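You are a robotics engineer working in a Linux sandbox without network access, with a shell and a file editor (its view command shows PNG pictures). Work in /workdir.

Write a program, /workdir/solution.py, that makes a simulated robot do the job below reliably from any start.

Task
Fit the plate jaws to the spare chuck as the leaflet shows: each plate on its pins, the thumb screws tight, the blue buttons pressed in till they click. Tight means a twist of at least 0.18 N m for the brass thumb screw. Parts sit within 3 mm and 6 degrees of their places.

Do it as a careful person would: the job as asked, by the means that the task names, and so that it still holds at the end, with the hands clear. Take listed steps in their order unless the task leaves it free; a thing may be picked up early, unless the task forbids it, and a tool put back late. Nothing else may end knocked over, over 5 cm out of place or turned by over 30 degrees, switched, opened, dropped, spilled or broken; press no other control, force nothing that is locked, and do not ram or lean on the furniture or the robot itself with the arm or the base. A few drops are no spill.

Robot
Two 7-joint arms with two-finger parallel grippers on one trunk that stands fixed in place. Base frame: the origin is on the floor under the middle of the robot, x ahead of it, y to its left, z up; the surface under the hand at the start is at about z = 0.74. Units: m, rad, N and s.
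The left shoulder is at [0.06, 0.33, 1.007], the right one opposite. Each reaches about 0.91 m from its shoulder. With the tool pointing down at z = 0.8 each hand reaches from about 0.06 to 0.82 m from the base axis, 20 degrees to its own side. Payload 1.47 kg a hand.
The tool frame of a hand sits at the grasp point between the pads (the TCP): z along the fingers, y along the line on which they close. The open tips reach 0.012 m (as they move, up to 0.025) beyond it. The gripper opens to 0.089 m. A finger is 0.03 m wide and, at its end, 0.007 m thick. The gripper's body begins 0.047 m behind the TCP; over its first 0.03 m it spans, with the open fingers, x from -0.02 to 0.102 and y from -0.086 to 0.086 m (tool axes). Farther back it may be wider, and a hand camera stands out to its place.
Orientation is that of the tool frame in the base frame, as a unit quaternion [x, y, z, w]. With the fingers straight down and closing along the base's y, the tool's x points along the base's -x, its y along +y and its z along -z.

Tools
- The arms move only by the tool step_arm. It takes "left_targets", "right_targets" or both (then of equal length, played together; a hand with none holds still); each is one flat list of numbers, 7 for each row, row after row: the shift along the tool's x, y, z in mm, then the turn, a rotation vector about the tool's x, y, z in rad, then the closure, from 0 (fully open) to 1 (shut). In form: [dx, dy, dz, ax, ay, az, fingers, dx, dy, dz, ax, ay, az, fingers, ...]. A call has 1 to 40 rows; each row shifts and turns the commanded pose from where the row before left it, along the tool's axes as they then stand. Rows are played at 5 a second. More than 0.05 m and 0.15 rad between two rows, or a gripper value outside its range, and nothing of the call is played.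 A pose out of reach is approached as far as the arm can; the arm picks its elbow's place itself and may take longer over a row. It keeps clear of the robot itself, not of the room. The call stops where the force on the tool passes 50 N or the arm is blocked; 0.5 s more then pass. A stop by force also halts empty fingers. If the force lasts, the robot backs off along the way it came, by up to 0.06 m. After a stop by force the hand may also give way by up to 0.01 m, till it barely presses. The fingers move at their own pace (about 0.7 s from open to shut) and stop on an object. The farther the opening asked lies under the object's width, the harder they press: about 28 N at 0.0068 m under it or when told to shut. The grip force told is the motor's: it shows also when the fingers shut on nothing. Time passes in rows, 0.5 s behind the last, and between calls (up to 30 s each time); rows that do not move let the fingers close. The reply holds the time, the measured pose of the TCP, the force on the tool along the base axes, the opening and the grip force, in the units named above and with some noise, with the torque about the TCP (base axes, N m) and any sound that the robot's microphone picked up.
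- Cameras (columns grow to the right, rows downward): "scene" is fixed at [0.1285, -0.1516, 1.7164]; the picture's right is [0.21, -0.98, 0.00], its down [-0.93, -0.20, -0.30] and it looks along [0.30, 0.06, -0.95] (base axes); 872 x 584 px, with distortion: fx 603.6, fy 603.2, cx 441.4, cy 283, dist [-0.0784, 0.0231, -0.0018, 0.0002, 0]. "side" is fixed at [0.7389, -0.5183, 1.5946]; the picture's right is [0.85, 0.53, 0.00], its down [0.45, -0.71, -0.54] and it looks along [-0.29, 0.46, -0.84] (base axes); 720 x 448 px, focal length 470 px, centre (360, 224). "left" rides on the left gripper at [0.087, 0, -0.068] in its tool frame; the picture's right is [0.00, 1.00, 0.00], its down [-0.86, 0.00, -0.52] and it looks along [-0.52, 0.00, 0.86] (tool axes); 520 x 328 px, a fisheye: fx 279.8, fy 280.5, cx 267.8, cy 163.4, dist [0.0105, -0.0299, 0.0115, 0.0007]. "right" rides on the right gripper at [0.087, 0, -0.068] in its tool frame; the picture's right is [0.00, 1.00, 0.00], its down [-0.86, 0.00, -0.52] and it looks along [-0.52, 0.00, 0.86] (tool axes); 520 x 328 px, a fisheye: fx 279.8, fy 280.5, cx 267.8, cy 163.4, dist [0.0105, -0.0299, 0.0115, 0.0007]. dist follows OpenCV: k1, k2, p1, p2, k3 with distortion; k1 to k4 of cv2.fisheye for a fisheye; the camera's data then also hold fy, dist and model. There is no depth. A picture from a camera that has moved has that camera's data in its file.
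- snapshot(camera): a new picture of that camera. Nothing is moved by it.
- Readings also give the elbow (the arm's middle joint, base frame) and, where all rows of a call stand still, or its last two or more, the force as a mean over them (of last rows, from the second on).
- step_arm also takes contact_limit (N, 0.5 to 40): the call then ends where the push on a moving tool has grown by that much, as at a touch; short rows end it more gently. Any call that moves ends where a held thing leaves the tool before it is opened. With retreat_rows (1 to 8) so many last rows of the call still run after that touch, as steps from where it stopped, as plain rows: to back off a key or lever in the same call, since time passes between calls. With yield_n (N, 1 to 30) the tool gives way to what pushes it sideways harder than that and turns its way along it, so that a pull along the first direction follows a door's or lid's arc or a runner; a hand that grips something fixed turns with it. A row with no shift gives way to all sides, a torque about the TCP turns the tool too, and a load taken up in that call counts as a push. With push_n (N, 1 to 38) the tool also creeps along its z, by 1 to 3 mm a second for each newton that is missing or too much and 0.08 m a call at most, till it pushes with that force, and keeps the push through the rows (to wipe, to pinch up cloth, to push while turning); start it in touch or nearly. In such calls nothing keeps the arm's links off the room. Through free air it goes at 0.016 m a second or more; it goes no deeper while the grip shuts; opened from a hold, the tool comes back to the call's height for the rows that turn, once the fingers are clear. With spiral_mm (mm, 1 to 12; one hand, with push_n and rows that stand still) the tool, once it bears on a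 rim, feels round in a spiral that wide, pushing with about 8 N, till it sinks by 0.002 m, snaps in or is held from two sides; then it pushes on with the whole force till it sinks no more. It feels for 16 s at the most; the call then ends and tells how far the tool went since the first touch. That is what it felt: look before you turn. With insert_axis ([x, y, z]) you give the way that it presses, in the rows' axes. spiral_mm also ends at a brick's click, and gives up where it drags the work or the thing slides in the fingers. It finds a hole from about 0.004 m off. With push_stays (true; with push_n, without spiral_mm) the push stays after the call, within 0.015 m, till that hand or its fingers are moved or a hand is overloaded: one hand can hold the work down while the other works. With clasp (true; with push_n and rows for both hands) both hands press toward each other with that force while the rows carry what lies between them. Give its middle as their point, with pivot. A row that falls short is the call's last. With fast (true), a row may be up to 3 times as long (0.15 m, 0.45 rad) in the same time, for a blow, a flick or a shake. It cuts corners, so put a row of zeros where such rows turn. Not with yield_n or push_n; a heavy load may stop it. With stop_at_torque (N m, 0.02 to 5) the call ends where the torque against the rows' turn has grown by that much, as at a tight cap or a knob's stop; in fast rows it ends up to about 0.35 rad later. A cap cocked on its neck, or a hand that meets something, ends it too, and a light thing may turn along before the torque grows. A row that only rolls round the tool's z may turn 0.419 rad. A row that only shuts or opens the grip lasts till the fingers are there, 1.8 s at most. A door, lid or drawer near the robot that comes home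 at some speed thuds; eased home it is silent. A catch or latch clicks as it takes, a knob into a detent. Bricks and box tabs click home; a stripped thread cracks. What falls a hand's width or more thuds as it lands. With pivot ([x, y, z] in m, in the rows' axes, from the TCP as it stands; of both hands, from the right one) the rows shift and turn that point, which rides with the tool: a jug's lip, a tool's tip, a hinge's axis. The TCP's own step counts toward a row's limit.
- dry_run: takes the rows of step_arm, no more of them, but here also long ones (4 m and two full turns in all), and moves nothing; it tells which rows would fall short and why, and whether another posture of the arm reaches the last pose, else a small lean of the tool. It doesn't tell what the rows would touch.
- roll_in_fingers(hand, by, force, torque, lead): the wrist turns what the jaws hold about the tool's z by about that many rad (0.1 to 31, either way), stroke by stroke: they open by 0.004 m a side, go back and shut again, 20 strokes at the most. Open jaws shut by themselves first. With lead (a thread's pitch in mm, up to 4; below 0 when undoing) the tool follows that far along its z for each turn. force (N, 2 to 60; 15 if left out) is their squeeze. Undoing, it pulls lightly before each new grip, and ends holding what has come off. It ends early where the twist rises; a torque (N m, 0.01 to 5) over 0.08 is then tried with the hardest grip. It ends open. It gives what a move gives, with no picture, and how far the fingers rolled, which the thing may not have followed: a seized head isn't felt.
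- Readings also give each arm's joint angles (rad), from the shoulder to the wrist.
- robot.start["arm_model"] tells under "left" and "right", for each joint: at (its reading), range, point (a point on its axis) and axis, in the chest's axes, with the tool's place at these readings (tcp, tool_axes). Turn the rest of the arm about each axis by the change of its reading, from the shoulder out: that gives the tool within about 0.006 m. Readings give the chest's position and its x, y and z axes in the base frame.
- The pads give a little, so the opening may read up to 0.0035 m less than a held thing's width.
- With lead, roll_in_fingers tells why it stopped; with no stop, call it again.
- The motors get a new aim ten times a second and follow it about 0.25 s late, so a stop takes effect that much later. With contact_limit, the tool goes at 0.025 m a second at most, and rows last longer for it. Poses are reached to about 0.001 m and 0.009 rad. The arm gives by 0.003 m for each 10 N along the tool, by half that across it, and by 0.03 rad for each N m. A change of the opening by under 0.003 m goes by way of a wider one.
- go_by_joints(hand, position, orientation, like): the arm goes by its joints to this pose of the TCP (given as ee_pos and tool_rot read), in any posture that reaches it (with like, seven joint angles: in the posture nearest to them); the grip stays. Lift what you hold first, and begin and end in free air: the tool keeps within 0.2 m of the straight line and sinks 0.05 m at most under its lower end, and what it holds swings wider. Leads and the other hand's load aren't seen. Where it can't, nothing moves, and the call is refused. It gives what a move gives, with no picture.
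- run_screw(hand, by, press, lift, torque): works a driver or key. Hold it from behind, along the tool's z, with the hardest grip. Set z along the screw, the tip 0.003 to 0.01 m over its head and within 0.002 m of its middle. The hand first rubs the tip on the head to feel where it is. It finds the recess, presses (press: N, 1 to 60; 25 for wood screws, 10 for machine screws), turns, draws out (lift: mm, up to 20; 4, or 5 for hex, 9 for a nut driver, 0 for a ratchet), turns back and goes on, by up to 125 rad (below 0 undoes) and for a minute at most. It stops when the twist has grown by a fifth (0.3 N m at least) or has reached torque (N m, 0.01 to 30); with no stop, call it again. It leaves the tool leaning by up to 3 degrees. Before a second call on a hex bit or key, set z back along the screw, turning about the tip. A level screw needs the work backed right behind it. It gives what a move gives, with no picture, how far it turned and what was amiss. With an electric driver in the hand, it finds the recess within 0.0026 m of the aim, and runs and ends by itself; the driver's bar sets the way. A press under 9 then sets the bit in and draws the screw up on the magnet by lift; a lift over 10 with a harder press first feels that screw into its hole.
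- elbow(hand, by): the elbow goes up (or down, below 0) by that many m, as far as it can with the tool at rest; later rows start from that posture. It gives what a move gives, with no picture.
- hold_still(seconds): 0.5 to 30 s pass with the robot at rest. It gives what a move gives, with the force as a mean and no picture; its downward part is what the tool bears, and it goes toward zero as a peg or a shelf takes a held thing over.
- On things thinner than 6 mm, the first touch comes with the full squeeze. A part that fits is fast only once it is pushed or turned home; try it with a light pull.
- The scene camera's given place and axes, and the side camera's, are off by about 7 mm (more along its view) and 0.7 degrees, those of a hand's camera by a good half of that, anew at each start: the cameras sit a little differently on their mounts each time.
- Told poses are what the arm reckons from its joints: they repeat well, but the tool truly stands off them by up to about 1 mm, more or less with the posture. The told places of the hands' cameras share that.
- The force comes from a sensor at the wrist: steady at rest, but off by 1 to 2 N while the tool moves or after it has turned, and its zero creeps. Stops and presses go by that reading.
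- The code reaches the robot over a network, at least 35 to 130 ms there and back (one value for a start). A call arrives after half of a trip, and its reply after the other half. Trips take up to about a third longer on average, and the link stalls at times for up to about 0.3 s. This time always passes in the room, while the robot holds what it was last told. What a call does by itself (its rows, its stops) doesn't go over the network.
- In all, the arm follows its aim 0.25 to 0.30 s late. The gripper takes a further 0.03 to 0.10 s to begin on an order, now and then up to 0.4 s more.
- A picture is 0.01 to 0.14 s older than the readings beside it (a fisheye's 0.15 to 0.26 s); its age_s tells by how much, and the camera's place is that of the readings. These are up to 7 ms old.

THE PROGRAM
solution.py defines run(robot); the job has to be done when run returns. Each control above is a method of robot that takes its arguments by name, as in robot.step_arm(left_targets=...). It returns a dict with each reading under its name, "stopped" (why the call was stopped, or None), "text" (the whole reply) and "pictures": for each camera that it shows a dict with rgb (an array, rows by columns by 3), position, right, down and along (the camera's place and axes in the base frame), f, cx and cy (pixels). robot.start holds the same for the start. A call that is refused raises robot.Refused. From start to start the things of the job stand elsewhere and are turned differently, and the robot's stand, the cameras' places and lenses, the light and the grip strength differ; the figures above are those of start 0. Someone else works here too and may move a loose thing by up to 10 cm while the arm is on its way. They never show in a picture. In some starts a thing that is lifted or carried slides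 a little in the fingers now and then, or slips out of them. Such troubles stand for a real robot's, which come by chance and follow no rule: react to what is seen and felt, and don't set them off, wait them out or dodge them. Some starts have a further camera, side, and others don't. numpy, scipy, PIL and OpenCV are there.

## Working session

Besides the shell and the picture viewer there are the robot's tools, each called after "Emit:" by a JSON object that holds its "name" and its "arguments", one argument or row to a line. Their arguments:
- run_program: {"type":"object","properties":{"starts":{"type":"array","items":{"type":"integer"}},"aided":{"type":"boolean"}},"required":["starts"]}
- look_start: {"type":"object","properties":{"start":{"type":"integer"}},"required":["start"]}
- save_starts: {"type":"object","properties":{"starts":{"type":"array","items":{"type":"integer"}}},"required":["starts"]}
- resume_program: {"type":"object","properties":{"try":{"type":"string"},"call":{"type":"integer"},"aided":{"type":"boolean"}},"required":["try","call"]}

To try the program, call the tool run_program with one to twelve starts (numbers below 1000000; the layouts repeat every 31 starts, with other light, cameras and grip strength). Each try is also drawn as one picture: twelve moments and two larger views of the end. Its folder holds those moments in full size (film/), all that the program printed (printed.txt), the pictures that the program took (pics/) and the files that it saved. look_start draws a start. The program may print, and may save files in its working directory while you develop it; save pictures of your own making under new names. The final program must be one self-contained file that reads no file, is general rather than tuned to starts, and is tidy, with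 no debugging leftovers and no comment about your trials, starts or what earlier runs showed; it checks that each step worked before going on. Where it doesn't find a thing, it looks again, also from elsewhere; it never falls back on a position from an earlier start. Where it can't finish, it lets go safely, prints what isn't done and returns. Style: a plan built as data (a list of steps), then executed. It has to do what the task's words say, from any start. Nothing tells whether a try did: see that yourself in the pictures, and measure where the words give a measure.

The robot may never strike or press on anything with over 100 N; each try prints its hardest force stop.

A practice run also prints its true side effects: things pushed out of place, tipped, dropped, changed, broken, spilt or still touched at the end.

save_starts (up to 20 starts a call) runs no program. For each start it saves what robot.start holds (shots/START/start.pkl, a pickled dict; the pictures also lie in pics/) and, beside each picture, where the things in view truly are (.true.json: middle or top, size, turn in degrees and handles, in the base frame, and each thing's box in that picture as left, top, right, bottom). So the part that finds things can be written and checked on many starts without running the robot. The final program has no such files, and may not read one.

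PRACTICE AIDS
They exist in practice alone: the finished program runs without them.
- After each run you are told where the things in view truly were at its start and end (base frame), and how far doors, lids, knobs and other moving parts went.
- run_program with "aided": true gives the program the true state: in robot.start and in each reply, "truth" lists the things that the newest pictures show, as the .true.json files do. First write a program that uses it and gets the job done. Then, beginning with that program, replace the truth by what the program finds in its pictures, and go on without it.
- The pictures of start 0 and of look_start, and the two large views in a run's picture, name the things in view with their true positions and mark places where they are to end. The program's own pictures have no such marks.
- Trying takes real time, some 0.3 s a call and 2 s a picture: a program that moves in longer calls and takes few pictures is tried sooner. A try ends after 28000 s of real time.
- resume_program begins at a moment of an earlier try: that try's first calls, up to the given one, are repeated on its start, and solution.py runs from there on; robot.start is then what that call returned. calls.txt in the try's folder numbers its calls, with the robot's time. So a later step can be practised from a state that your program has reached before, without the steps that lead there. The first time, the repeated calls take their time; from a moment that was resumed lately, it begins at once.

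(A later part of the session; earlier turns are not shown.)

```bash
cd /workdir && wc -l src/*.py && cat src/a_head.py src/b_view.py
```

```text
  239 src/a_head.py
  200 src/b_view.py
  256 src/c_arm.py
  148 src/d_terrain.py
  206 src/e_parts.py
   71 src/f_plates.py
  223 src/g_grips.py
  220 src/h_bench.py
  381 src/i_skills.py
   63 src/j_plan.py
 2007 total
"""Fit the plate jaws to the spare chuck: four plates, four thumb screws, eight buttons.

Lengths are in metres and angles in radians. Places are given in the board frame: its origin
is on the table where the chuck first stands, x points to the leaflet, y to the plates' side, z up.
"""
from collections.abc import Callable
from contextlib import suppress
from dataclasses import dataclass, replace
from functools import cache, partial
from itertools import product

import cv2
import numpy as np
from scipy.ndimage import map_coordinates
from scipy.optimize import least_squares
from scipy.spatial import cKDTree
from scipy.spatial.transform import Rotation

MM = 0.001
DEG = np.pi / 180
UP = np.array([0.0, 0.0, 1.0])


class Trouble(Exception):
    """A step did not work out; it may be tried again."""


# ---------------------------------------------------------------- poses

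def turn(vector):
    """Rotation matrix of a rotation vector."""
    return cv2.Rodrigues(np.asarray(vector, float))[0]


def turn_vector(R):
    return Rotation.from_matrix(R).as_rotvec()


def pose(p=(0, 0, 0), R=np.eye(3)):
    T = np.eye(4)
    T[:3, :3], T[:3, 3] = R, p
    return T


def inverse(T):
    return pose(-T[:3, :3].T @ T[:3, 3], T[:3, :3].T)


def apply(T, points):
    return np.asarray(points) @ T[:3, :3].T + T[:3, 3]


def shifted(T, by):
    T = T.copy()
    T[..., :3, 3] += by
    return T


def unit(v):
    return v / (np.linalg.norm(v, axis=-1, keepdims=True) + 1e-12)


def wrap(angle):
    return (angle + np.pi) % (2 * np.pi) - np.pi


def angle_between(a, b):
    return float(np.arccos(np.clip(np.dot(a, b), -1, 1)))


def ramp(value, zero, one):
    return np.clip((value - zero) / (one - zero), 0, 1)


def circle(count):
    angles = np.linspace(0, 2 * np.pi, count, endpoint=False)
    return np.c_[np.cos(angles), np.sin(angles)]


def across(axis):
    """Two unit vectors square to an axis and to each other."""
    first = unit(np.cross(axis, np.eye(3)[np.abs(axis).argmin(axis=-1)]))
    return np.stack([first, np.cross(axis, first)], axis=-2)


def hand_turn(yaw, tilt=0.0):
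    """Fingers down with the camera towards yaw; a tilt above zero raises the camera."""
    c, s = np.cos(tilt), np.sin(tilt)
    return turn(yaw * UP) @ np.array([[c, 0, s], [0, -1, 0], [s, 0, -c]])


def hand_yaw(R):
    return np.arctan2(R[..., 0, 1], -R[..., 1, 1])


def upright(T):
    return pose(T[:3, 3], hand_turn(hand_yaw(T)))


# ---------------------------------------------------------------- the kit's dimensions

TABLE_HEIGHT = 0.74
BOARD_TOP = 12 * MM
JAW_TOP = 71.8 * MM
JAW_RADIUS = 54 * MM
PIN_HEIGHT = 7 * MM
PLATE_THICKNESS = 10 * MM
PLATE_WIDTH = 55 * MM
PLATE_TOP = JAW_TOP + PLATE_THICKNESS

# Holes as x, y, z, radius.
BUTTON_RACK = np.array([[x, y, 24.6, 3.65] for x, y in product((-99.6, -47.6, 4.4), (-239.1, -187.1, -135.1))
                        if (x, y) != (4.4, -239.1)]) * MM
SCREW_RACK = np.array([[x, y, 33.9, 3.65] for x, y in product((60.4, 118.4), (-220, -150))]) * MM
JAW_HOLES = np.array([[JAW_RADIUS * c, JAW_RADIUS * s, JAW_TOP, 3.25 * MM]
                      for c, s in ((1, 0), (0, 1), (-1, 0), (0, -1))])
RACK_HOLES = np.vstack([BUTTON_RACK, SCREW_RACK])
KIT_HOLES = np.vstack([RACK_HOLES, JAW_HOLES])
JAWS = {"left": 90 * DEG, "right": -90 * DEG, "far": 0.0, "near": 180 * DEG}

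# A plate's frame: origin on its top face at the screw hole, x towards its round edge.
PLATE_HOLES = np.array([[0, 0, 0, 3.08], [0, -13, 0, 2.88], [0, 13, 0, 2.88],
                        [21, -36, 0, 3.08], [21, 36, 0, 3.08]]) * MM
PLATE_MIDDLE = 13.5 * MM
PLATE_OUTLINE = np.array([[r * np.cos(a) - 54, r * np.sin(a), 0] for r, ends in ((95, (-1, 1)), (40, (1, -1)))
                          for a in np.linspace(*ends, 11) * 43.6 * DEG]) * MM

# The board, its lip and its racks as x from, x to, y from, y to, top.
BLOCKS = np.array([[-138.5, 169, -280, 280, 12], [161, 169, -280, 280, 34],
                   [-123, 27.5, -262.5, -112, 24.6], [39.5, 141, -245.5, -125, 33.9]]) * MM
JAW_OUTLINE = np.array([[x, y, 0] for x, y in product((-54, 12), (-19, 19))]) * MM
CHUCK_RADIUS, CHUCK_TOP = 52 * MM, 62 * MM
TABLE_EDGE = -183 * MM
LEAFLET_HEIGHT, LEAFLET_WIDTH, LEAFLET_LEAN = 265 * MM, 425 * MM, 0.58


@dataclass(frozen=True)
class Kind:
    """A screw or a button: its head comes first, then the thinner sections down to its tip.

    A section is (from, to, radius at from, radius at to), along the axis from the head's middle.
    Its knurls and rounded corners make the head look smaller than it is; looks is that section.
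    """
    name: str
    count: int
    sections: tuple
    looks: tuple

    @property
    def radius(self):
        return self.sections[0][2]

    @property
    def shoulder(self):
        return self.sections[-1][0]

    @property
    def tip(self):
        return self.sections[-1][1]


def in_mm(*lengths):
    return tuple(length * MM for length in lengths)


SCREW = Kind("thumb screw", 4, (in_mm(-6, 6, 13, 13), in_mm(6, 11, 6.5, 6.5), in_mm(11, 28, 2.75, 2.75)),
             in_mm(-5.8, 5.8, 12.5, 12.5))
BUTTON = Kind("button", 8, (in_mm(-9, 9, 10, 8.75), in_mm(9, 17, 2.7, 2.7)), in_mm(-8.7, 8.6, 10, 8.65))


@dataclass(eq=False)
class Part:
    """A screw or button: the middle of its head, and its axis from there to its tip."""
    kind: Kind
    centre: np.ndarray
    axis: np.ndarray

    def at(self, along):
        return self.centre + along * self.axis

    def moved(self, T):
        return Part(self.kind, apply(T, self.centre), T[:3, :3] @ self.axis)

    def slices(self, count=3):
        """Rings of points on the surface: for each section, so many rings."""
        ring = circle(16) @ across(self.axis)
        return np.array([[self.at(t) + r * ring for t, r in zip(np.linspace(t0, t1, count), np.linspace(r0, r1, count))]
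                         for t0, t1, r0, r1 in self.kind.sections])

    @property
    def lean(self):
        return angle_between(self.axis, -UP)


@dataclass(frozen=True)
class Socket:
    """A hole of the plate on a jaw: the first takes a screw, the last two take buttons."""
    jaw: str
    index: int

    @property
    def kind(self):
        return BUTTON if self.index else SCREW


def seat_of(chuck, jaw):
    """Pose of a plate that sits on this jaw."""
    R = turn(JAWS[jaw] * UP)
    return chuck @ pose(R @ [JAW_RADIUS, 0, PLATE_TOP], R)


def holes_of(T, holes=PLATE_HOLES):
    return np.c_[apply(T, holes[:, :3]), holes[:, 3]]


def standing(kind, hole, depth):
    """A part that stands with its tip this deep in a hole."""
    return Part(kind, hole[:3] + (kind.tip - depth) * UP, -UP)


# ---------------------------------------------------------------- the hand's dimensions

FULL_GAP = 88.8 * MM
PAD_HALF_WIDTH = 15 * MM
# A finger's outline: distance behind its tip, half its width, its thickness out from the pad's face.
FINGER = np.array([[0, 15.4, 7], [8, 15.4, 7], [14, 16, 13], [34, 16, 13], [42, 20, 20], [57, 20, 35], [80, 20, 50]]) * MM


def tip_reach(gap):
    """How far the finger tips reach beyond the TCP at this opening."""
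    return np.sqrt((55 * MM) ** 2 - (gap / 2 - 8.9 * MM) ** 2) - 30.4 * MM


def finger_rings(gap):
    """The corners of the cross sections of the finger on the tool's +y side."""
    return np.array([[[x, gap / 2 + y, tip_reach(gap) - back] for x, y in ((-w, 0), (w, 0), (w, out), (-w, out))]
                     for back, w, out in FINGER])


# ---------------------------------------------------------------- pictures

class View:
    """A picture of a hand's fisheye camera, with the poses of the camera and of the tool."""

    def __init__(self, picture, camera, tool):
        self.rgb = np.asarray(picture["rgb"])
        self.gray = self.rgb.astype(np.float32).mean(axis=2)
        self.focal = np.array([picture["f"], picture["fy"]])
        self.centre = np.array([picture["cx"], picture["cy"]])
        self.dist = np.asarray(picture["dist"], float)
        self.camera, self.tool = camera, tool
        self.gap, self.wood = FULL_GAP, np.zeros(2)
        self.cache = {}

    @property
    def eye(self):
        return self.camera[:3, 3]

    def spread(self, angle):
        t, k = np.minimum(angle * angle, 2.5), self.dist
        return 1 + t * (k[0] + t * (k[1] + t * (k[2] + t * k[3])))

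    def project(self, points, camera=None):
        camera = self.camera if camera is None else camera
        q = (np.asarray(points) - camera[:3, 3]) @ camera[:3, :3]
        r = np.hypot(q[..., 0], q[..., 1]) + 1e-12
        angle = np.arctan2(r, q[..., 2])
        return q[..., :2] * (angle * self.spread(angle) / r)[..., None] * self.focal + self.centre

    def ray(self, pixels):
        xy = (np.asarray(pixels, float) - self.centre) / self.focal
        r = np.hypot(xy[..., 0], xy[..., 1]) + 1e-12
        angle = r
        for _ in range(6):
            angle = r / self.spread(angle)
        q = np.concatenate([xy * (np.sin(angle) / r)[..., None], np.cos(angle)[..., None]], axis=-1)
        return q @ self.camera[:3, :3].T

    def hit(self, pixels, height):
        """Where the pixels' rays meet the level plane at this height."""
        ray = self.ray(pixels)
        return self.eye + ray * ((height - self.eye[2]) / np.minimum(ray[..., 2], -1e-3))[..., None]

    def inside(self, pixels, border=3):
        rows, columns = self.gray.shape
        return np.all((pixels > border) & (pixels < [columns - 1 - border, rows - 1 - border]), axis=-1)

    def shift(self, by):
        self.camera, self.tool = shifted(self.camera, by), shifted(self.tool, by)

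    def hues(self):
        """How much yellower and how much redder than the kit's wood each pixel is."""
        if "hues" not in self.cache:
            log = np.log(cv2.GaussianBlur(self.rgb.astype(np.float32), (0, 0), 0.6) + 6)
            self.cache["hues"] = np.stack([log[..., 1] - log[..., 2], log[..., 0] - log[..., 1]], axis=-1)
        return np.moveaxis(self.cache["hues"] - self.wood.astype(np.float32), -1, 0)

    def tint(self, kind):
        """From 0 to 1: how much each pixel has the colour of this kind of part."""
        if kind not in self.cache:
            yellow, red = self.hues()
            if kind is SCREW:
                self.cache[kind] = ramp(yellow, 0.12, 0.42) * ramp(red - 0.2 * yellow, 0.35, 0.2)
            else:
                self.cache[kind] = ramp(yellow, -0.5, -0.85) * ramp(np.abs(red - 0.7 * yellow), 0.55, 0.35)
        return self.cache[kind]

    def votes(self, kind, places):
        """From 0 to 1: how much each place shows a lone patch of this kind's colour and size."""
        pixels = self.project(places)
        size = kind.radius * self.focal[0] / np.linalg.norm(places - self.eye, axis=1)
        sums = cv2.integral(self.tint(kind))

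        def box(half):
            ends = [np.clip(np.round(pixels + 0.5 + sign * half[:, None]), 0, self.gray.shape[::-1]).astype(int)
                    for sign in (-1, 1)]
            (x0, y0), (x1, y1) = ends[0].T, ends[1].T
            return np.array([sums[y1, x1] + sums[y0, x0] - sums[y0, x1] - sums[y1, x0], (x1 - x0) * (y1 - y0) + 1e-3])

        inner, outer = box(0.75 * size), box(1.8 * size) - box(1.2 * size)
        return np.clip(inner[0] / inner[1] - 1.5 * outer[0] / (outer[1] + 1), 0, 1) * self.inside(pixels)

    def fingers(self):
        """Mask of the pixels that the hand's own fingers cover."""
        if "fingers" not in self.cache:
            mask = np.zeros(self.gray.shape, np.uint8)
            for side in (-1, 1):
                rings = finger_rings(self.gap) * [1, side, 1]
                for pair in zip(rings, rings[1:]):
                    pixels = self.project(apply(self.tool, np.vstack(pair)))
                    cv2.fillConvexPoly(mask, cv2.convexHull(np.round(pixels).astype(np.int32)), 1)
            self.cache["fingers"] = cv2.dilate(mask, np.ones((5, 5), np.uint8)).astype(np.float32)
        return self.cache["fingers"]

    def dots(self):
        """Pixels of small dark round spots."""
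        if "dots" not in self.cache:
            gray = cv2.GaussianBlur(self.gray, (0, 0), 0.6)
            ground = cv2.morphologyEx(gray, cv2.MORPH_CLOSE, cv2.getStructuringElement(cv2.MORPH_ELLIPSE, (23, 23)))
            depth = (ground - gray) / (ground + 8)
            found = []
            for level in (0.5, 0.3):
                _, _, stats, centres = cv2.connectedComponentsWithStats((depth > level).astype(np.uint8))
                for (_, _, w, h, area), centre in zip(stats[1:], centres[1:]):
                    if (4 <= area <= 400 and max(w, h) <= 2.6 * min(w, h) and area >= 0.55 * w * h
                            and all(np.hypot(*(centre - other)) > 3 for other in found)):
                        found.append(centre)
            self.cache["dots"] = np.array(found).reshape(-1, 2)
        return self.cache["dots"]

    def rim(self, centre, radius, R=np.eye(3), reach=1.6 * MM):
        """Pixel of the middle of a hole's rim near this place, or None if no clean rim shows."""
        ring = circle(24)
        terms = np.c_[ring, np.ones(len(ring))]
        radii = radius + np.linspace(-reach, reach, 33)
        for _ in range(3):
            pixels = self.project(centre + (ring @ R[:, :2].T)[:, None] * radii[:, None])
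            if not self.inside(pixels, 1).all():
                return None
            gray = sample(self.gray, pixels)
            slope = cv2.GaussianBlur(np.gradient(gray, axis=1), (0, 0), 1.5, sigmaY=0.01)
            near = np.abs(np.arange(len(radii)) - slope.argmax(axis=1)[:, None]) < 9
            weight = np.clip(slope - 0.5 * slope.max(axis=1, keepdims=True), 0, None) * near
            edge = (weight * radii).sum(axis=1) / (weight.sum(axis=1) + 1e-9)
            trust = np.ones(len(ring))
            for _ in range(4):
                fit = np.linalg.lstsq(terms * trust[:, None], edge * trust, rcond=None)[0]
                miss = terms @ fit - edge
                trust = 1 / np.sqrt(1 + (miss / (0.15 * MM)) ** 2)
            centre = centre + R[:, :2] @ fit[:2]
        pixel_size = np.linalg.norm(centre - self.eye) / self.focal[0]
        clean = (np.quantile(np.abs(miss), 0.7) < 0.12 * MM + 0.2 * pixel_size
                 and -0.4 * MM - 0.6 * pixel_size < fit[2] - radius < 0.4 * MM + 0.3 * pixel_size
                 and np.median(gray[:, 2] / (gray[:, -1] + 1)) < 0.85)
        return self.project(centre) if clean else None

    def match(self, holes, within, R=np.eye(3)):
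        """The holes that show within this distance of their places, and their pixels."""
        kept, pixels = [], []
        for index, hole in enumerate(holes):
            centre, sight = hole[:3], hole[:3] - self.eye
            if -np.dot(unit(sight), R[:, 2]) < 0.45 or not self.inside(self.project(centre)):
                continue
            starts = [centre]
            if len(self.dots()):
                rays = self.ray(self.dots())
                places = self.eye + rays * (sight @ R[:, 2] / np.minimum(rays @ R[:, 2], -1e-3))[:, None]
                nearest = places[np.linalg.norm(places - centre, axis=1).argmin()]
                if np.linalg.norm(nearest - centre) < within:
                    starts.insert(0, nearest)
            for start in starts:
                pixel = self.rim(start, hole[3], R)
                if pixel is not None and np.linalg.norm(np.cross(self.ray(pixel), sight)) < within:
                    kept.append(index)
                    pixels.append(pixel)
                    break
        return np.array(kept, int), np.array(pixels).reshape(-1, 2)


def sample(image, pixels):
    return map_coordinates(image, [pixels[..., 1], pixels[..., 0]], order=1, mode="nearest")


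def nudge(x):
    """The small pose change given by a shift in mm and a rotation vector in mrad."""
    return pose(x[:3] * MM, turn(x[3:6] * 0.001))


def level_nudge(x):
    return pose([x[0] * MM, x[1] * MM, 0], turn(x[2] * 0.01 * UP))


def find_pattern(view, holes, turned, moved):
    """Match holes to a picture's dots: how many agree, and the level shift and turn that make them agree."""
    best = (0, None)
    if len(view.dots()) < 4:
        return best
    levels, level = np.unique(holes[:, 2], return_inverse=True)
    seen = np.array([view.hit(view.dots(), z)[:, :2] for z in levels])[level]
    for yaw in sorted(np.arange(-turned, turned + 1, 2) * DEG, key=abs):
        votes = seen - (holes[:, :3] @ turn(yaw * UP).T)[:, None, :2]
        tries = votes.reshape(-1, 2)
        tries = tries[np.abs(tries).max(axis=1) < moved]
        misses = np.transpose([cKDTree(own).query(tries)[0] for own in votes])
        scores = np.clip(1.3 - misses / (8 * MM), 0, 1).sum(axis=1)
        if len(tries) and scores.max() > best[0] + 0.05:
            best = (scores.max(), pose([*tries[scores.argmax()], 0], turn(yaw * UP)))
    return best


def wood_hues(view):
    """The hues at places of the board that show in a picture."""
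    places = np.array([[x, y, BOARD_TOP] for x, y in product(np.arange(-0.12, 0.15, 0.01), np.arange(-0.25, 0.11, 0.01))
                       if np.hypot(x, y) > 0.09])
    pixels = view.project(places)
    pixels = pixels[view.inside(pixels) & (sample(view.fingers(), pixels) == 0) & (sample(view.gray, pixels) < 200)]
    return np.array([sample(hue, pixels) for hue in view.hues()])
```

```bash
cd /workdir && cat src/c_arm.py src/d_terrain.py
```

```text
# ---------------------------------------------------------------- the arms

SHOULDER_BERTH = 0.21


class Chain:
    """The kinematics of one arm, in the base frame."""

    def __init__(self, start, side):
        model, chest = start["arm_model"][side], np.array(start["chest position"])
        self.at, self.limits = np.array(model["at"]), np.array(model["range"])
        self.points, self.axes = np.array(model["point"]) + chest, unit(np.array(model["axis"]))
        self.tool = pose(model["tcp"] + chest, Rotation.from_matrix(np.transpose(model["tool_axes"])).as_matrix())
        self.sense = self.axes[0, 2]

    def forward(self, q):
        T, points, axes = np.eye(4), [], []
        for point, axis, angle in zip(self.points, self.axes, q - self.at):
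            points.append(apply(T, point))
            axes.append(T[:3, :3] @ axis)
            R = turn(axis * angle)
            T = T @ pose(point - R @ point, R)
        return T @ self.tool, np.array(points), np.array(axes)

    def bearing(self, p):
        return np.arctan2(p[1] - self.points[0, 1], p[0] - self.points[0, 0])

    def posture(self, T):
        """Joint angles for this pose with the elbow up, or None if they come near a limit."""
        bearing = self.bearing(T[:3, 3])
        q = np.array([self.sense * bearing, 0.2, 0, 1.9, 0, 1.1, self.sense * wrap(bearing - hand_yaw(T[:3, :3]))])
        free = [0, 1, 3, 4, 5, 6]
        for _ in range(18):
            now, points, axes = self.forward(q)
            miss = np.r_[T[:3, 3] - now[:3, 3], 0.3 * cv2.Rodrigues(T[:3, :3] @ now[:3, :3].T)[0][:, 0]]
            if np.linalg.norm(miss) < 0.5 * MM:
                easy = 0.65 < q[3] < 2.95 and abs(q[4]) < 1.7 and 0.25 < q[5] < 2.6 and abs(q[6]) < 2.7
                return q if easy and abs(q[1]) < 1.8 else None
            J = np.vstack([np.cross(axes, now[:3, 3] - points).T, 0.3 * axes.T])[:, free]
            step = np.linalg.solve(J.T @ J + 1e-4 * np.eye(6), J.T @ miss)
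            q[free] += step * min(1, 0.4 / np.abs(step).max())
        return None


class Arm:
    """One arm with its hand and camera; takes and gives poses in the board frame."""

    def __init__(self, robot, side):
        self.robot, self.side = robot, side
        self.chain = Chain(robot.start, side)
        self.board = pose([0.5, 0, TABLE_HEIGHT])
        self.closure = 0.0
        self.reply = robot.start
        self.aim = self.measured()
        picture = robot.start["pictures"][side]
        self.told_mount = inverse(self.chain.tool) @ pose(picture["position"], camera_axes(picture))
        self.mount = self.told_mount
        self.wood = np.zeros(2)
        self.postures, self.failed = {}, []

    def reading(self, name):
        return np.array(self.reply[f"{self.side}_{name}"])

    def measured(self):
        return pose(self.reading("ee_pos"), Rotation.from_quat(self.reading("tool_rot")).as_matrix())

    @property
    def pose(self):
        return inverse(self.board) @ self.measured()

    @property
    def gap(self):
        return float(self.reading("finger_gap"))

    @property
    def force(self):
        return self.board[:3, :3].T @ self.reading("ft_force")

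    def heard(self, sound):
        return sound in str(self.reply.get("heard", ""))

    def bearing(self, p):
        """The direction from the shoulder to a place."""
        return self.chain.bearing(apply(self.board, p)) - np.arctan2(self.board[1, 0], self.board[0, 0])

    def posture(self, T):
        """The joint angles for about this pose, or None."""
        T = self.board @ T
        key = tuple(np.round(T[:3] / [0.04, 0.04, 0.04, 20 * MM]).ravel())
        if key not in self.postures:
            self.postures[key] = self.chain.posture(T)
        return self.postures[key]

    def reaches(self, T):
        return self.posture(T) is not None

    def eased(self, T, nearest=-1.0):
        """The pose through which the hand comes to this one: not steep, not stretched, and with x no less than nearest."""
        out = (T[:3, 3] - apply(inverse(self.board), self.chain.points[0])) * [1, 1, 0]
        eased = shifted(upright(T) if -T[2, 2] < np.cos(35 * DEG) else T, -unit(out) * max(np.linalg.norm(out) - 0.62, 0))
        eased[0, 3] = max(eased[0, 3], nearest)
        return eased if self.reaches(eased) else T

    def can_work_at(self, T, terrain):
        """Whether the hand can come down to this pose, with the wrist and the forearm clear of the terrain."""
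        twist = wrap(hand_yaw(T) - self.bearing(T[:3, 3]))
        if abs(twist) > 2.7 or not (self.reaches(T) and self.reaches(shifted(T, 70 * MM * UP))):
            return False
        forearm = np.linspace(*self.chain.forward(self.posture(T))[1][3:5], 6)
        ball = unit(np.array([[0, 0, -1], *np.c_[circle(8), -np.ones(8)], *np.c_[circle(8), np.zeros(8)]])) * 58 * MM
        return (np.linalg.norm(forearm - self.chain.points[0] * [1, -1, 1], axis=1).min() > SHOULDER_BERTH
                and terrain.room(apply(inverse(self.board), forearm)[:, None] + ball).min() > 5 * MM)

    def distrust(self, poses):
        """For each pose, how many poses like it have failed."""
        return sum((np.linalg.norm(poses[..., :3, 3] - T[:3, 3], axis=-1) < 25 * MM)
                   & (np.sum(poses[..., :3, :3] * T[:3, :3], axis=(-1, -2)) > 1 + 2 * np.cos(18 * DEG)) for T in self.failed)

    def take(self, reply, kept=False):
        """Note a reply. Unless the aim is known to be kept, the tool's pose is the new aim."""
        self.reply = reply
        if reply["stopped"] or not kept:
            self.aim = self.measured()
        return reply

    def play(self, steps=(), rest=1, **options):
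        """Send one row for each step: a base frame pose for the tool, or a closure for the fingers."""
        steps = list(steps) + [None] * rest
        for first in range(0, len(steps), 40):
            aim, closure, rows = self.aim, self.closure, []
            for step in steps[first:first + 40]:
                last, aim = aim, step if np.ndim(step) else aim
                closure = step if np.isscalar(step) else closure
                change = inverse(last) @ aim
                rows += [*change[:3, 3] / MM, *turn_vector(change[:3, :3]), closure]
            reply = self.robot.step_arm(**{f"{self.side}_targets": [float(x) for x in rows]}, **options)
            self.aim, self.closure = aim, closure
            if self.take(reply, kept="push_n" not in options)["stopped"]:
                break
        return self.reply

    def way(self, start, goal, stride):
        """Poses along a straight line; the hand turns the way round that its last joint allows."""
        ends = []
        for T in (start, goal):
            bearing, yaw = self.chain.bearing(T[:3, 3]), hand_yaw(T[:3, :3])
            ends.append((bearing - wrap(bearing - yaw), turn(-yaw * UP) @ T[:3, :3]))
        (yaw0, lean0), (yaw1, lean1) = ends
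        lean, shift = turn_vector(lean0.T @ lean1), goal[:3, 3] - start[:3, 3]
        count = max(np.linalg.norm(shift) / stride, np.hypot(yaw1 - yaw0, np.linalg.norm(lean)) / 0.13, 1)
        return [pose(start[:3, 3] + s * shift, turn((yaw0 + s * (yaw1 - yaw0)) * UP) @ lean0 @ turn(s * lean))
                for s in np.linspace(0, 1, int(np.ceil(count - 0.02)) + 1)[1:]]

    def aims(self, goals, stride):
        aims = [self.aim]
        for goal in goals:
            if not np.allclose(aims[-1], self.board @ goal):
                aims += self.way(aims[-1], self.board @ goal, stride)
        return aims[1:]

    def move(self, *goals, stride=40 * MM, **options):
        return self.play(self.aims(goals, stride), **options)

    def glide(self, goals, stride):
        """Move through free air; gives whether the tool arrived. What it misses its aim by corrects the later moves."""
        if self.move(*goals, stride=stride)["stopped"]:
            raise Trouble(f"the {self.side} arm was {self.reply['stopped']}")
        off = inverse(self.aim) @ self.measured()
        miss = max(np.linalg.norm(off[:3, 3]) / MM, np.linalg.norm(turn_vector(off[:3, :3])) / (0.6 * DEG))
        share = 1.0 if miss > 1.4 else 0.5
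        self.aim = self.aim @ pose(share * off[:3, 3], turn(share * turn_vector(off[:3, :3])))
        return miss < 5

    def fly(self, *goals, stride=40 * MM):
        if not (self.glide(goals, stride) or self.glide(goals[-1:], stride)):
            self.failed.append(goals[-1])
            raise Trouble(f"the {self.side} arm falls short of a pose")

    def feel(self, goal, force, stride=5 * MM):
        """Move slowly until the tool is there or meets this force; gives how far it still is from there."""
        self.move(goal, stride=stride, contact_limit=force)
        return np.linalg.norm(self.pose[:3, 3] - goal[:3, 3])

    def swing(self, goal):
        """Go to a pose in free air by the joints, which also puts the elbow back up."""
        T = self.board @ goal
        q = self.chain.posture(T)
        if q is None:
            raise Trouble(f"the {self.side} arm cannot reach a pose")
        self.take(self.robot.go_by_joints(hand=self.side, position=T[:3, 3].tolist(), like=q.tolist(),
                                          orientation=Rotation.from_matrix(T[:3, :3]).as_quat().tolist()))

    @property
    def stray(self):
        """How far the upper arm has turned away from the posture with the elbow up."""
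        return abs(self.reading("joint angles")[2])

    def set_gap(self, gap, now=True):
        self.closure = closure_for(gap)
        if now:
            self.play()

    def view_of(self, picture):
        axes = camera_axes(picture) @ self.told_mount[:3, :3].T
        tool = inverse(self.board) @ pose(self.reading("ee_pos"), axes)
        view = View(picture, tool @ self.mount, tool)
        view.gap, view.wood = self.gap, self.wood
        return view

    def look(self):
        return self.view_of(self.robot.snapshot(camera=self.side)["pictures"][self.side])

    def looking_at(self, target, yaw, tilt, distance):
        """Tool pose that puts the target in the middle of the picture."""
        R = hand_turn(yaw, tilt)
        return pose(target - R @ apply(self.told_mount, [0, 0, distance]), R)

    def calibrate(self, views):
        """Fit the camera's seat on the hand and the board's pose to the holes in several views."""
        for view in views:
            score, found = find_pattern(view, KIT_HOLES, turned=2, moved=40 * MM)
            if score >= 5:
                view.camera = inverse(found) @ view.camera
        for within, least in ((7 * MM, 2), (4 * MM, 2), (3 * MM, 3), (1.5 * MM, 3)):
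            matches = [view.match(KIT_HOLES, within) for view in views]
            if sum(len(kept) >= 4 for kept, _ in matches) < least:
                raise Trouble(f"the {self.side} camera shows too few holes")

            def tools(x):
                return [shifted(inverse(nudge(x[6:12])) @ view.tool, own * MM)
                        for view, own in zip(views, x[12:].reshape(-1, 3))]

            def misses(x):
                mount = self.mount @ nudge(x[:6])
                return np.concatenate([(view.project(KIT_HOLES[kept, :3], tool @ mount) - pixels).ravel()
                                       for view, tool, (kept, pixels) in zip(views, tools(x), matches)]
                                      + [x[:6] * 0.01, x[9:11] * 0.2, x[12:] * 0.4,
                                         [0.5 * (x[8] + (self.board[2, 3] - TABLE_HEIGHT) / MM)]])

            x = least_squares(misses, np.zeros(12 + 3 * len(views)), loss="soft_l1", f_scale=0.3).x
            self.mount, self.board = self.mount @ nudge(x[:6]), self.board @ nudge(x[6:12])
            for view, tool in zip(views, tools(x)):
                view.tool, view.camera = inverse(nudge(x[6:12])) @ view.tool, tool @ self.mount
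        self.wood = np.median(np.hstack([wood_hues(view) for view in views]), axis=1) + self.wood
        for view in views:
            view.tool, view.wood = view.camera @ inverse(self.mount), self.wood


def closure_for(gap):
    return float(np.clip(1 - gap / FULL_GAP, 0, 1))


def camera_axes(picture):
    return Rotation.from_matrix(np.transpose([picture["right"], picture["down"], picture["along"]])).as_matrix()


# ---------------------------------------------------------------- what stands on the table

class Terrain:
    """The height of whatever stands on the table, on a grid of 1 mm; all counts as solid down to the table."""
    CORNER, SHAPE = (-0.36, -0.62), (900, 1240)
    MARGINS = in_mm(1, 2, 3, 5, 8)

    def __init__(self, heights=None):
        self.heights = np.zeros(self.SHAPE, np.float32) if heights is None else heights.copy()
        self.holes = RACK_HOLES
        self.grown = None

    @classmethod
    def cells(cls, points):
        return np.stack([np.clip((points[..., k] - cls.CORNER[k]) / MM + 0.5, 0, cls.SHAPE[k] - 1).astype(np.int32)
                         for k in (0, 1)], axis=-1)

    def height(self, points):
        cells = self.cells(points)
        return self.heights[cells[..., 0], cells[..., 1]]

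    def add(self, points, top=None):
        """Stand a solid on the table: the hull of these points, as high as the highest."""
        cells = self.cells(points)
        (x0, y0), (x1, y1) = cells.min(axis=0), cells.max(axis=0) + 1
        mask = np.zeros((x1 - x0, y1 - y0), np.uint8)
        cv2.fillConvexPoly(mask, cv2.convexHull((cells - [x0, y0])[:, ::-1].astype(np.int32)), 1)
        area = self.heights[x0:x1, y0:y1]
        np.maximum(area, mask * (points[:, 2].max() if top is None else top), out=area)
        self.grown = None

    def lift(self, heights):
        np.maximum(self.heights, heights, out=self.heights, casting="unsafe")
        self.grown = None

    def add_part(self, part):
        for rings in part.slices():
            for pair in zip(rings, rings[1:]):
                self.add(np.vstack(pair))

    def add_plate(self, plate, berth=0.0):
        outline = apply(plate, PLATE_OUTLINE)[:, None] + np.c_[circle(8) * berth, np.zeros(8)]
        for k in range(len(outline) // 2 - 1):
            self.add(np.vstack(outline[[k, k + 1, -k - 2, -k - 1]]))

    def add_chuck(self, chuck):
        self.add(chuck[:2, 3] + circle(32) * CHUCK_RADIUS, CHUCK_TOP)
        for seat in (seat_of(chuck, jaw) for jaw in JAWS):
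            self.add(apply(seat, JAW_OUTLINE), JAW_TOP)
            for pin in holes_of(seat)[1:3]:
                self.add(pin[:2] + circle(8) * pin[3], JAW_TOP + PIN_HEIGHT)

    def overhangs(self, points):
        """Whether a jaw or a plate on it would stop these low points on their way straight up."""
        return points[:, 2].min() < CHUCK_TOP - 10 * MM and self.height(points[:, None, :2] + circle(8) * 3 * MM).max() > 70 * MM

    def room(self, points):
        """The widest margin that each point keeps sideways, and a part of it upwards; 0 if none."""
        if self.grown is None:
            discs = [cv2.getStructuringElement(cv2.MORPH_ELLIPSE, (2 * round(margin / MM) + 1,) * 2) for margin in self.MARGINS]
            self.grown = [cv2.dilate(self.heights, disc).ravel() + np.float32(0.4 * (margin + MM))
                          for disc, margin in zip(discs, self.MARGINS)]
        cells = self.cells(points)
        cells, z = cells[..., 0] * self.SHAPE[1] + cells[..., 1], points[..., 2]
        room = np.full(z.shape, self.MARGINS[-1])
        near = z <= self.grown[-1][cells]
        cells, z = cells[near], z[near]
        room[near] = np.r_[0, self.MARGINS][sum(z > grown[cells] for grown in self.grown)]
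        return room

    def clearance(self, poses, points):
        """For each pose of the hand, the widest margin that all these points of it keep."""
        poses, points = poses.astype(np.float32), np.c_[points, np.ones(len(points))].astype(np.float32)
        return np.concatenate([self.room(np.moveaxis(some[:, :3] @ points.T, 1, 2)).min(axis=1)
                               for some in np.array_split(poses, 1 + len(poses) * len(points) // 50000)])


def bare_board():
    """The board with its racks; beyond the table's near edge a slope keeps the hands off the robot's stand."""
    terrain = Terrain()
    terrain.lift(0.8 * (TABLE_EDGE - 20 * MM - Terrain.CORNER[0] - np.arange(Terrain.SHAPE[0]) * MM)[:, None])
    for x0, x1, y0, y1, top in BLOCKS:
        terrain.add(np.array([[x, y, top] for x, y in product((x0, x1), (y0, y1))]))
    return terrain


def add_cloths(terrain, views):
    """Add the cores of large coloured things round the board, as far up as all views agree on them."""
    step, masks = 3, []
    xs, ys = (corner + np.arange(0, size, step) * MM for corner, size in zip(Terrain.CORNER, Terrain.SHAPE))
    grid = np.stack(np.meshgrid(xs, ys, indexing="ij"), axis=-1)
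    beside = (terrain.height(grid) == 0) & (grid[..., 0] > TABLE_EDGE) & (np.abs(grid[..., 1]) > 0.27)
    for view in views:
        yellow, red = view.hues()
        masks.append(((np.abs(red + 0.12) > 0.3) | (yellow < -0.6)).astype(np.float32))
    for z in np.arange(4, 41, 6) * MM:
        points, seen, plain = np.c_[grid[beside], np.full(beside.sum(), z)], 0, 0
        for view, mask in zip(views, masks):
            pixels = view.project(points)
            shown = view.inside(pixels) & (sample(view.fingers(), pixels) == 0)
            shown &= np.linalg.norm(points[:, :2] - view.eye[:2], axis=1) < view.eye[2]
            seen, plain = seen + shown, plain + shown * (1 - sample(mask, pixels))
        solid = np.zeros(beside.shape, np.uint8)
        solid[beside] = (seen > 0) & (plain < 0.5 + 0.1 * seen)
        solid = cv2.erode(solid, cv2.getStructuringElement(cv2.MORPH_ELLIPSE, (9, 9)))
        for outline in cv2.findContours(solid, cv2.RETR_EXTERNAL, cv2.CHAIN_APPROX_SIMPLE)[0]:
            corners = grid[outline[:, 0, 1], outline[:, 0, 0]]
            terrain.add((corners[:, None] + circle(8) * 6 * MM).reshape(-1, 2), max(z, 20 * MM) + 2 * MM)


def add_leaflet(terrain, views):
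    """Add the leaning leaflet: it lies in the plane where the views of its coloured drawings meet."""
    eyes, rays, labels = [], [], []
    for index, view in enumerate(views):
        for label, kind in enumerate((SCREW, BUTTON)):
            _, _, stats, centres = cv2.connectedComponentsWithStats((view.tint(kind) > 0.35).astype(np.uint8))
            own = view.ray(centres[1:][(stats[1:, 4] >= 6) & (stats[1:, 4] < 250)])
            eyes += [view.eye] * len(own)
            rays += list(own)
            labels += [(index, label)] * len(own)
    eyes, rays, labels = np.array(eyes), np.array(rays), np.array(labels)

    def meetings(foot, slope, within):
        normal = np.array([1, -slope, -LEAFLET_LEAN])
        points = eyes + rays * ((foot - eyes @ normal) / np.maximum(rays @ normal, 0.05))[:, None]
        kept = np.flatnonzero((points[:, 2] > 40 * MM) & (points[:, 2] < LEAFLET_HEIGHT) & (rays @ normal > 0.05))
        pairs = kept[cKDTree(np.c_[points[kept], labels[kept, 1]]).query_pairs(within, output_type="ndarray")]
        pairs = pairs[labels[pairs[:, 0], 0] != labels[pairs[:, 1], 0]]
        return points, pairs

    def score(plane):
        points, pairs = meetings(*plane, 4 * MM)
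        return np.sum(1 - np.linalg.norm(points[pairs[:, 0]] - points[pairs[:, 1]], axis=1) / (4 * MM))

    best = max(product(np.arange(0.17, 0.36, 0.005), np.arange(-0.3, 0.31, 0.03)), key=score)
    best = max(product(best[0] + np.arange(-4, 5) * MM, best[1] + np.arange(-3, 4) * 0.01), key=score)
    (foot, slope), ends = (BLOCKS[0, 1] + 20 * MM, 0), (-1, 1)
    if score(best) > 40:
        (foot, slope), (points, pairs) = best, meetings(*best, 2.5 * MM)
        drawings = points[np.unique(pairs)]
        first = np.quantile(drawings[:, 1] + slope * (drawings[:, 0] - foot), 0.02) - 29 * MM
        ends = (first, first + LEAFLET_WIDTH)
    x, y = np.indices(Terrain.SHAPE) * MM + np.reshape(Terrain.CORNER, (2, 1, 1))
    along = y + slope * (x - foot)
    terrain.lift(np.clip((x - foot - slope * y + 3 * MM) / LEAFLET_LEAN, 0, LEAFLET_HEIGHT)
                 * ((along > ends[0]) & (along < ends[1])))
```

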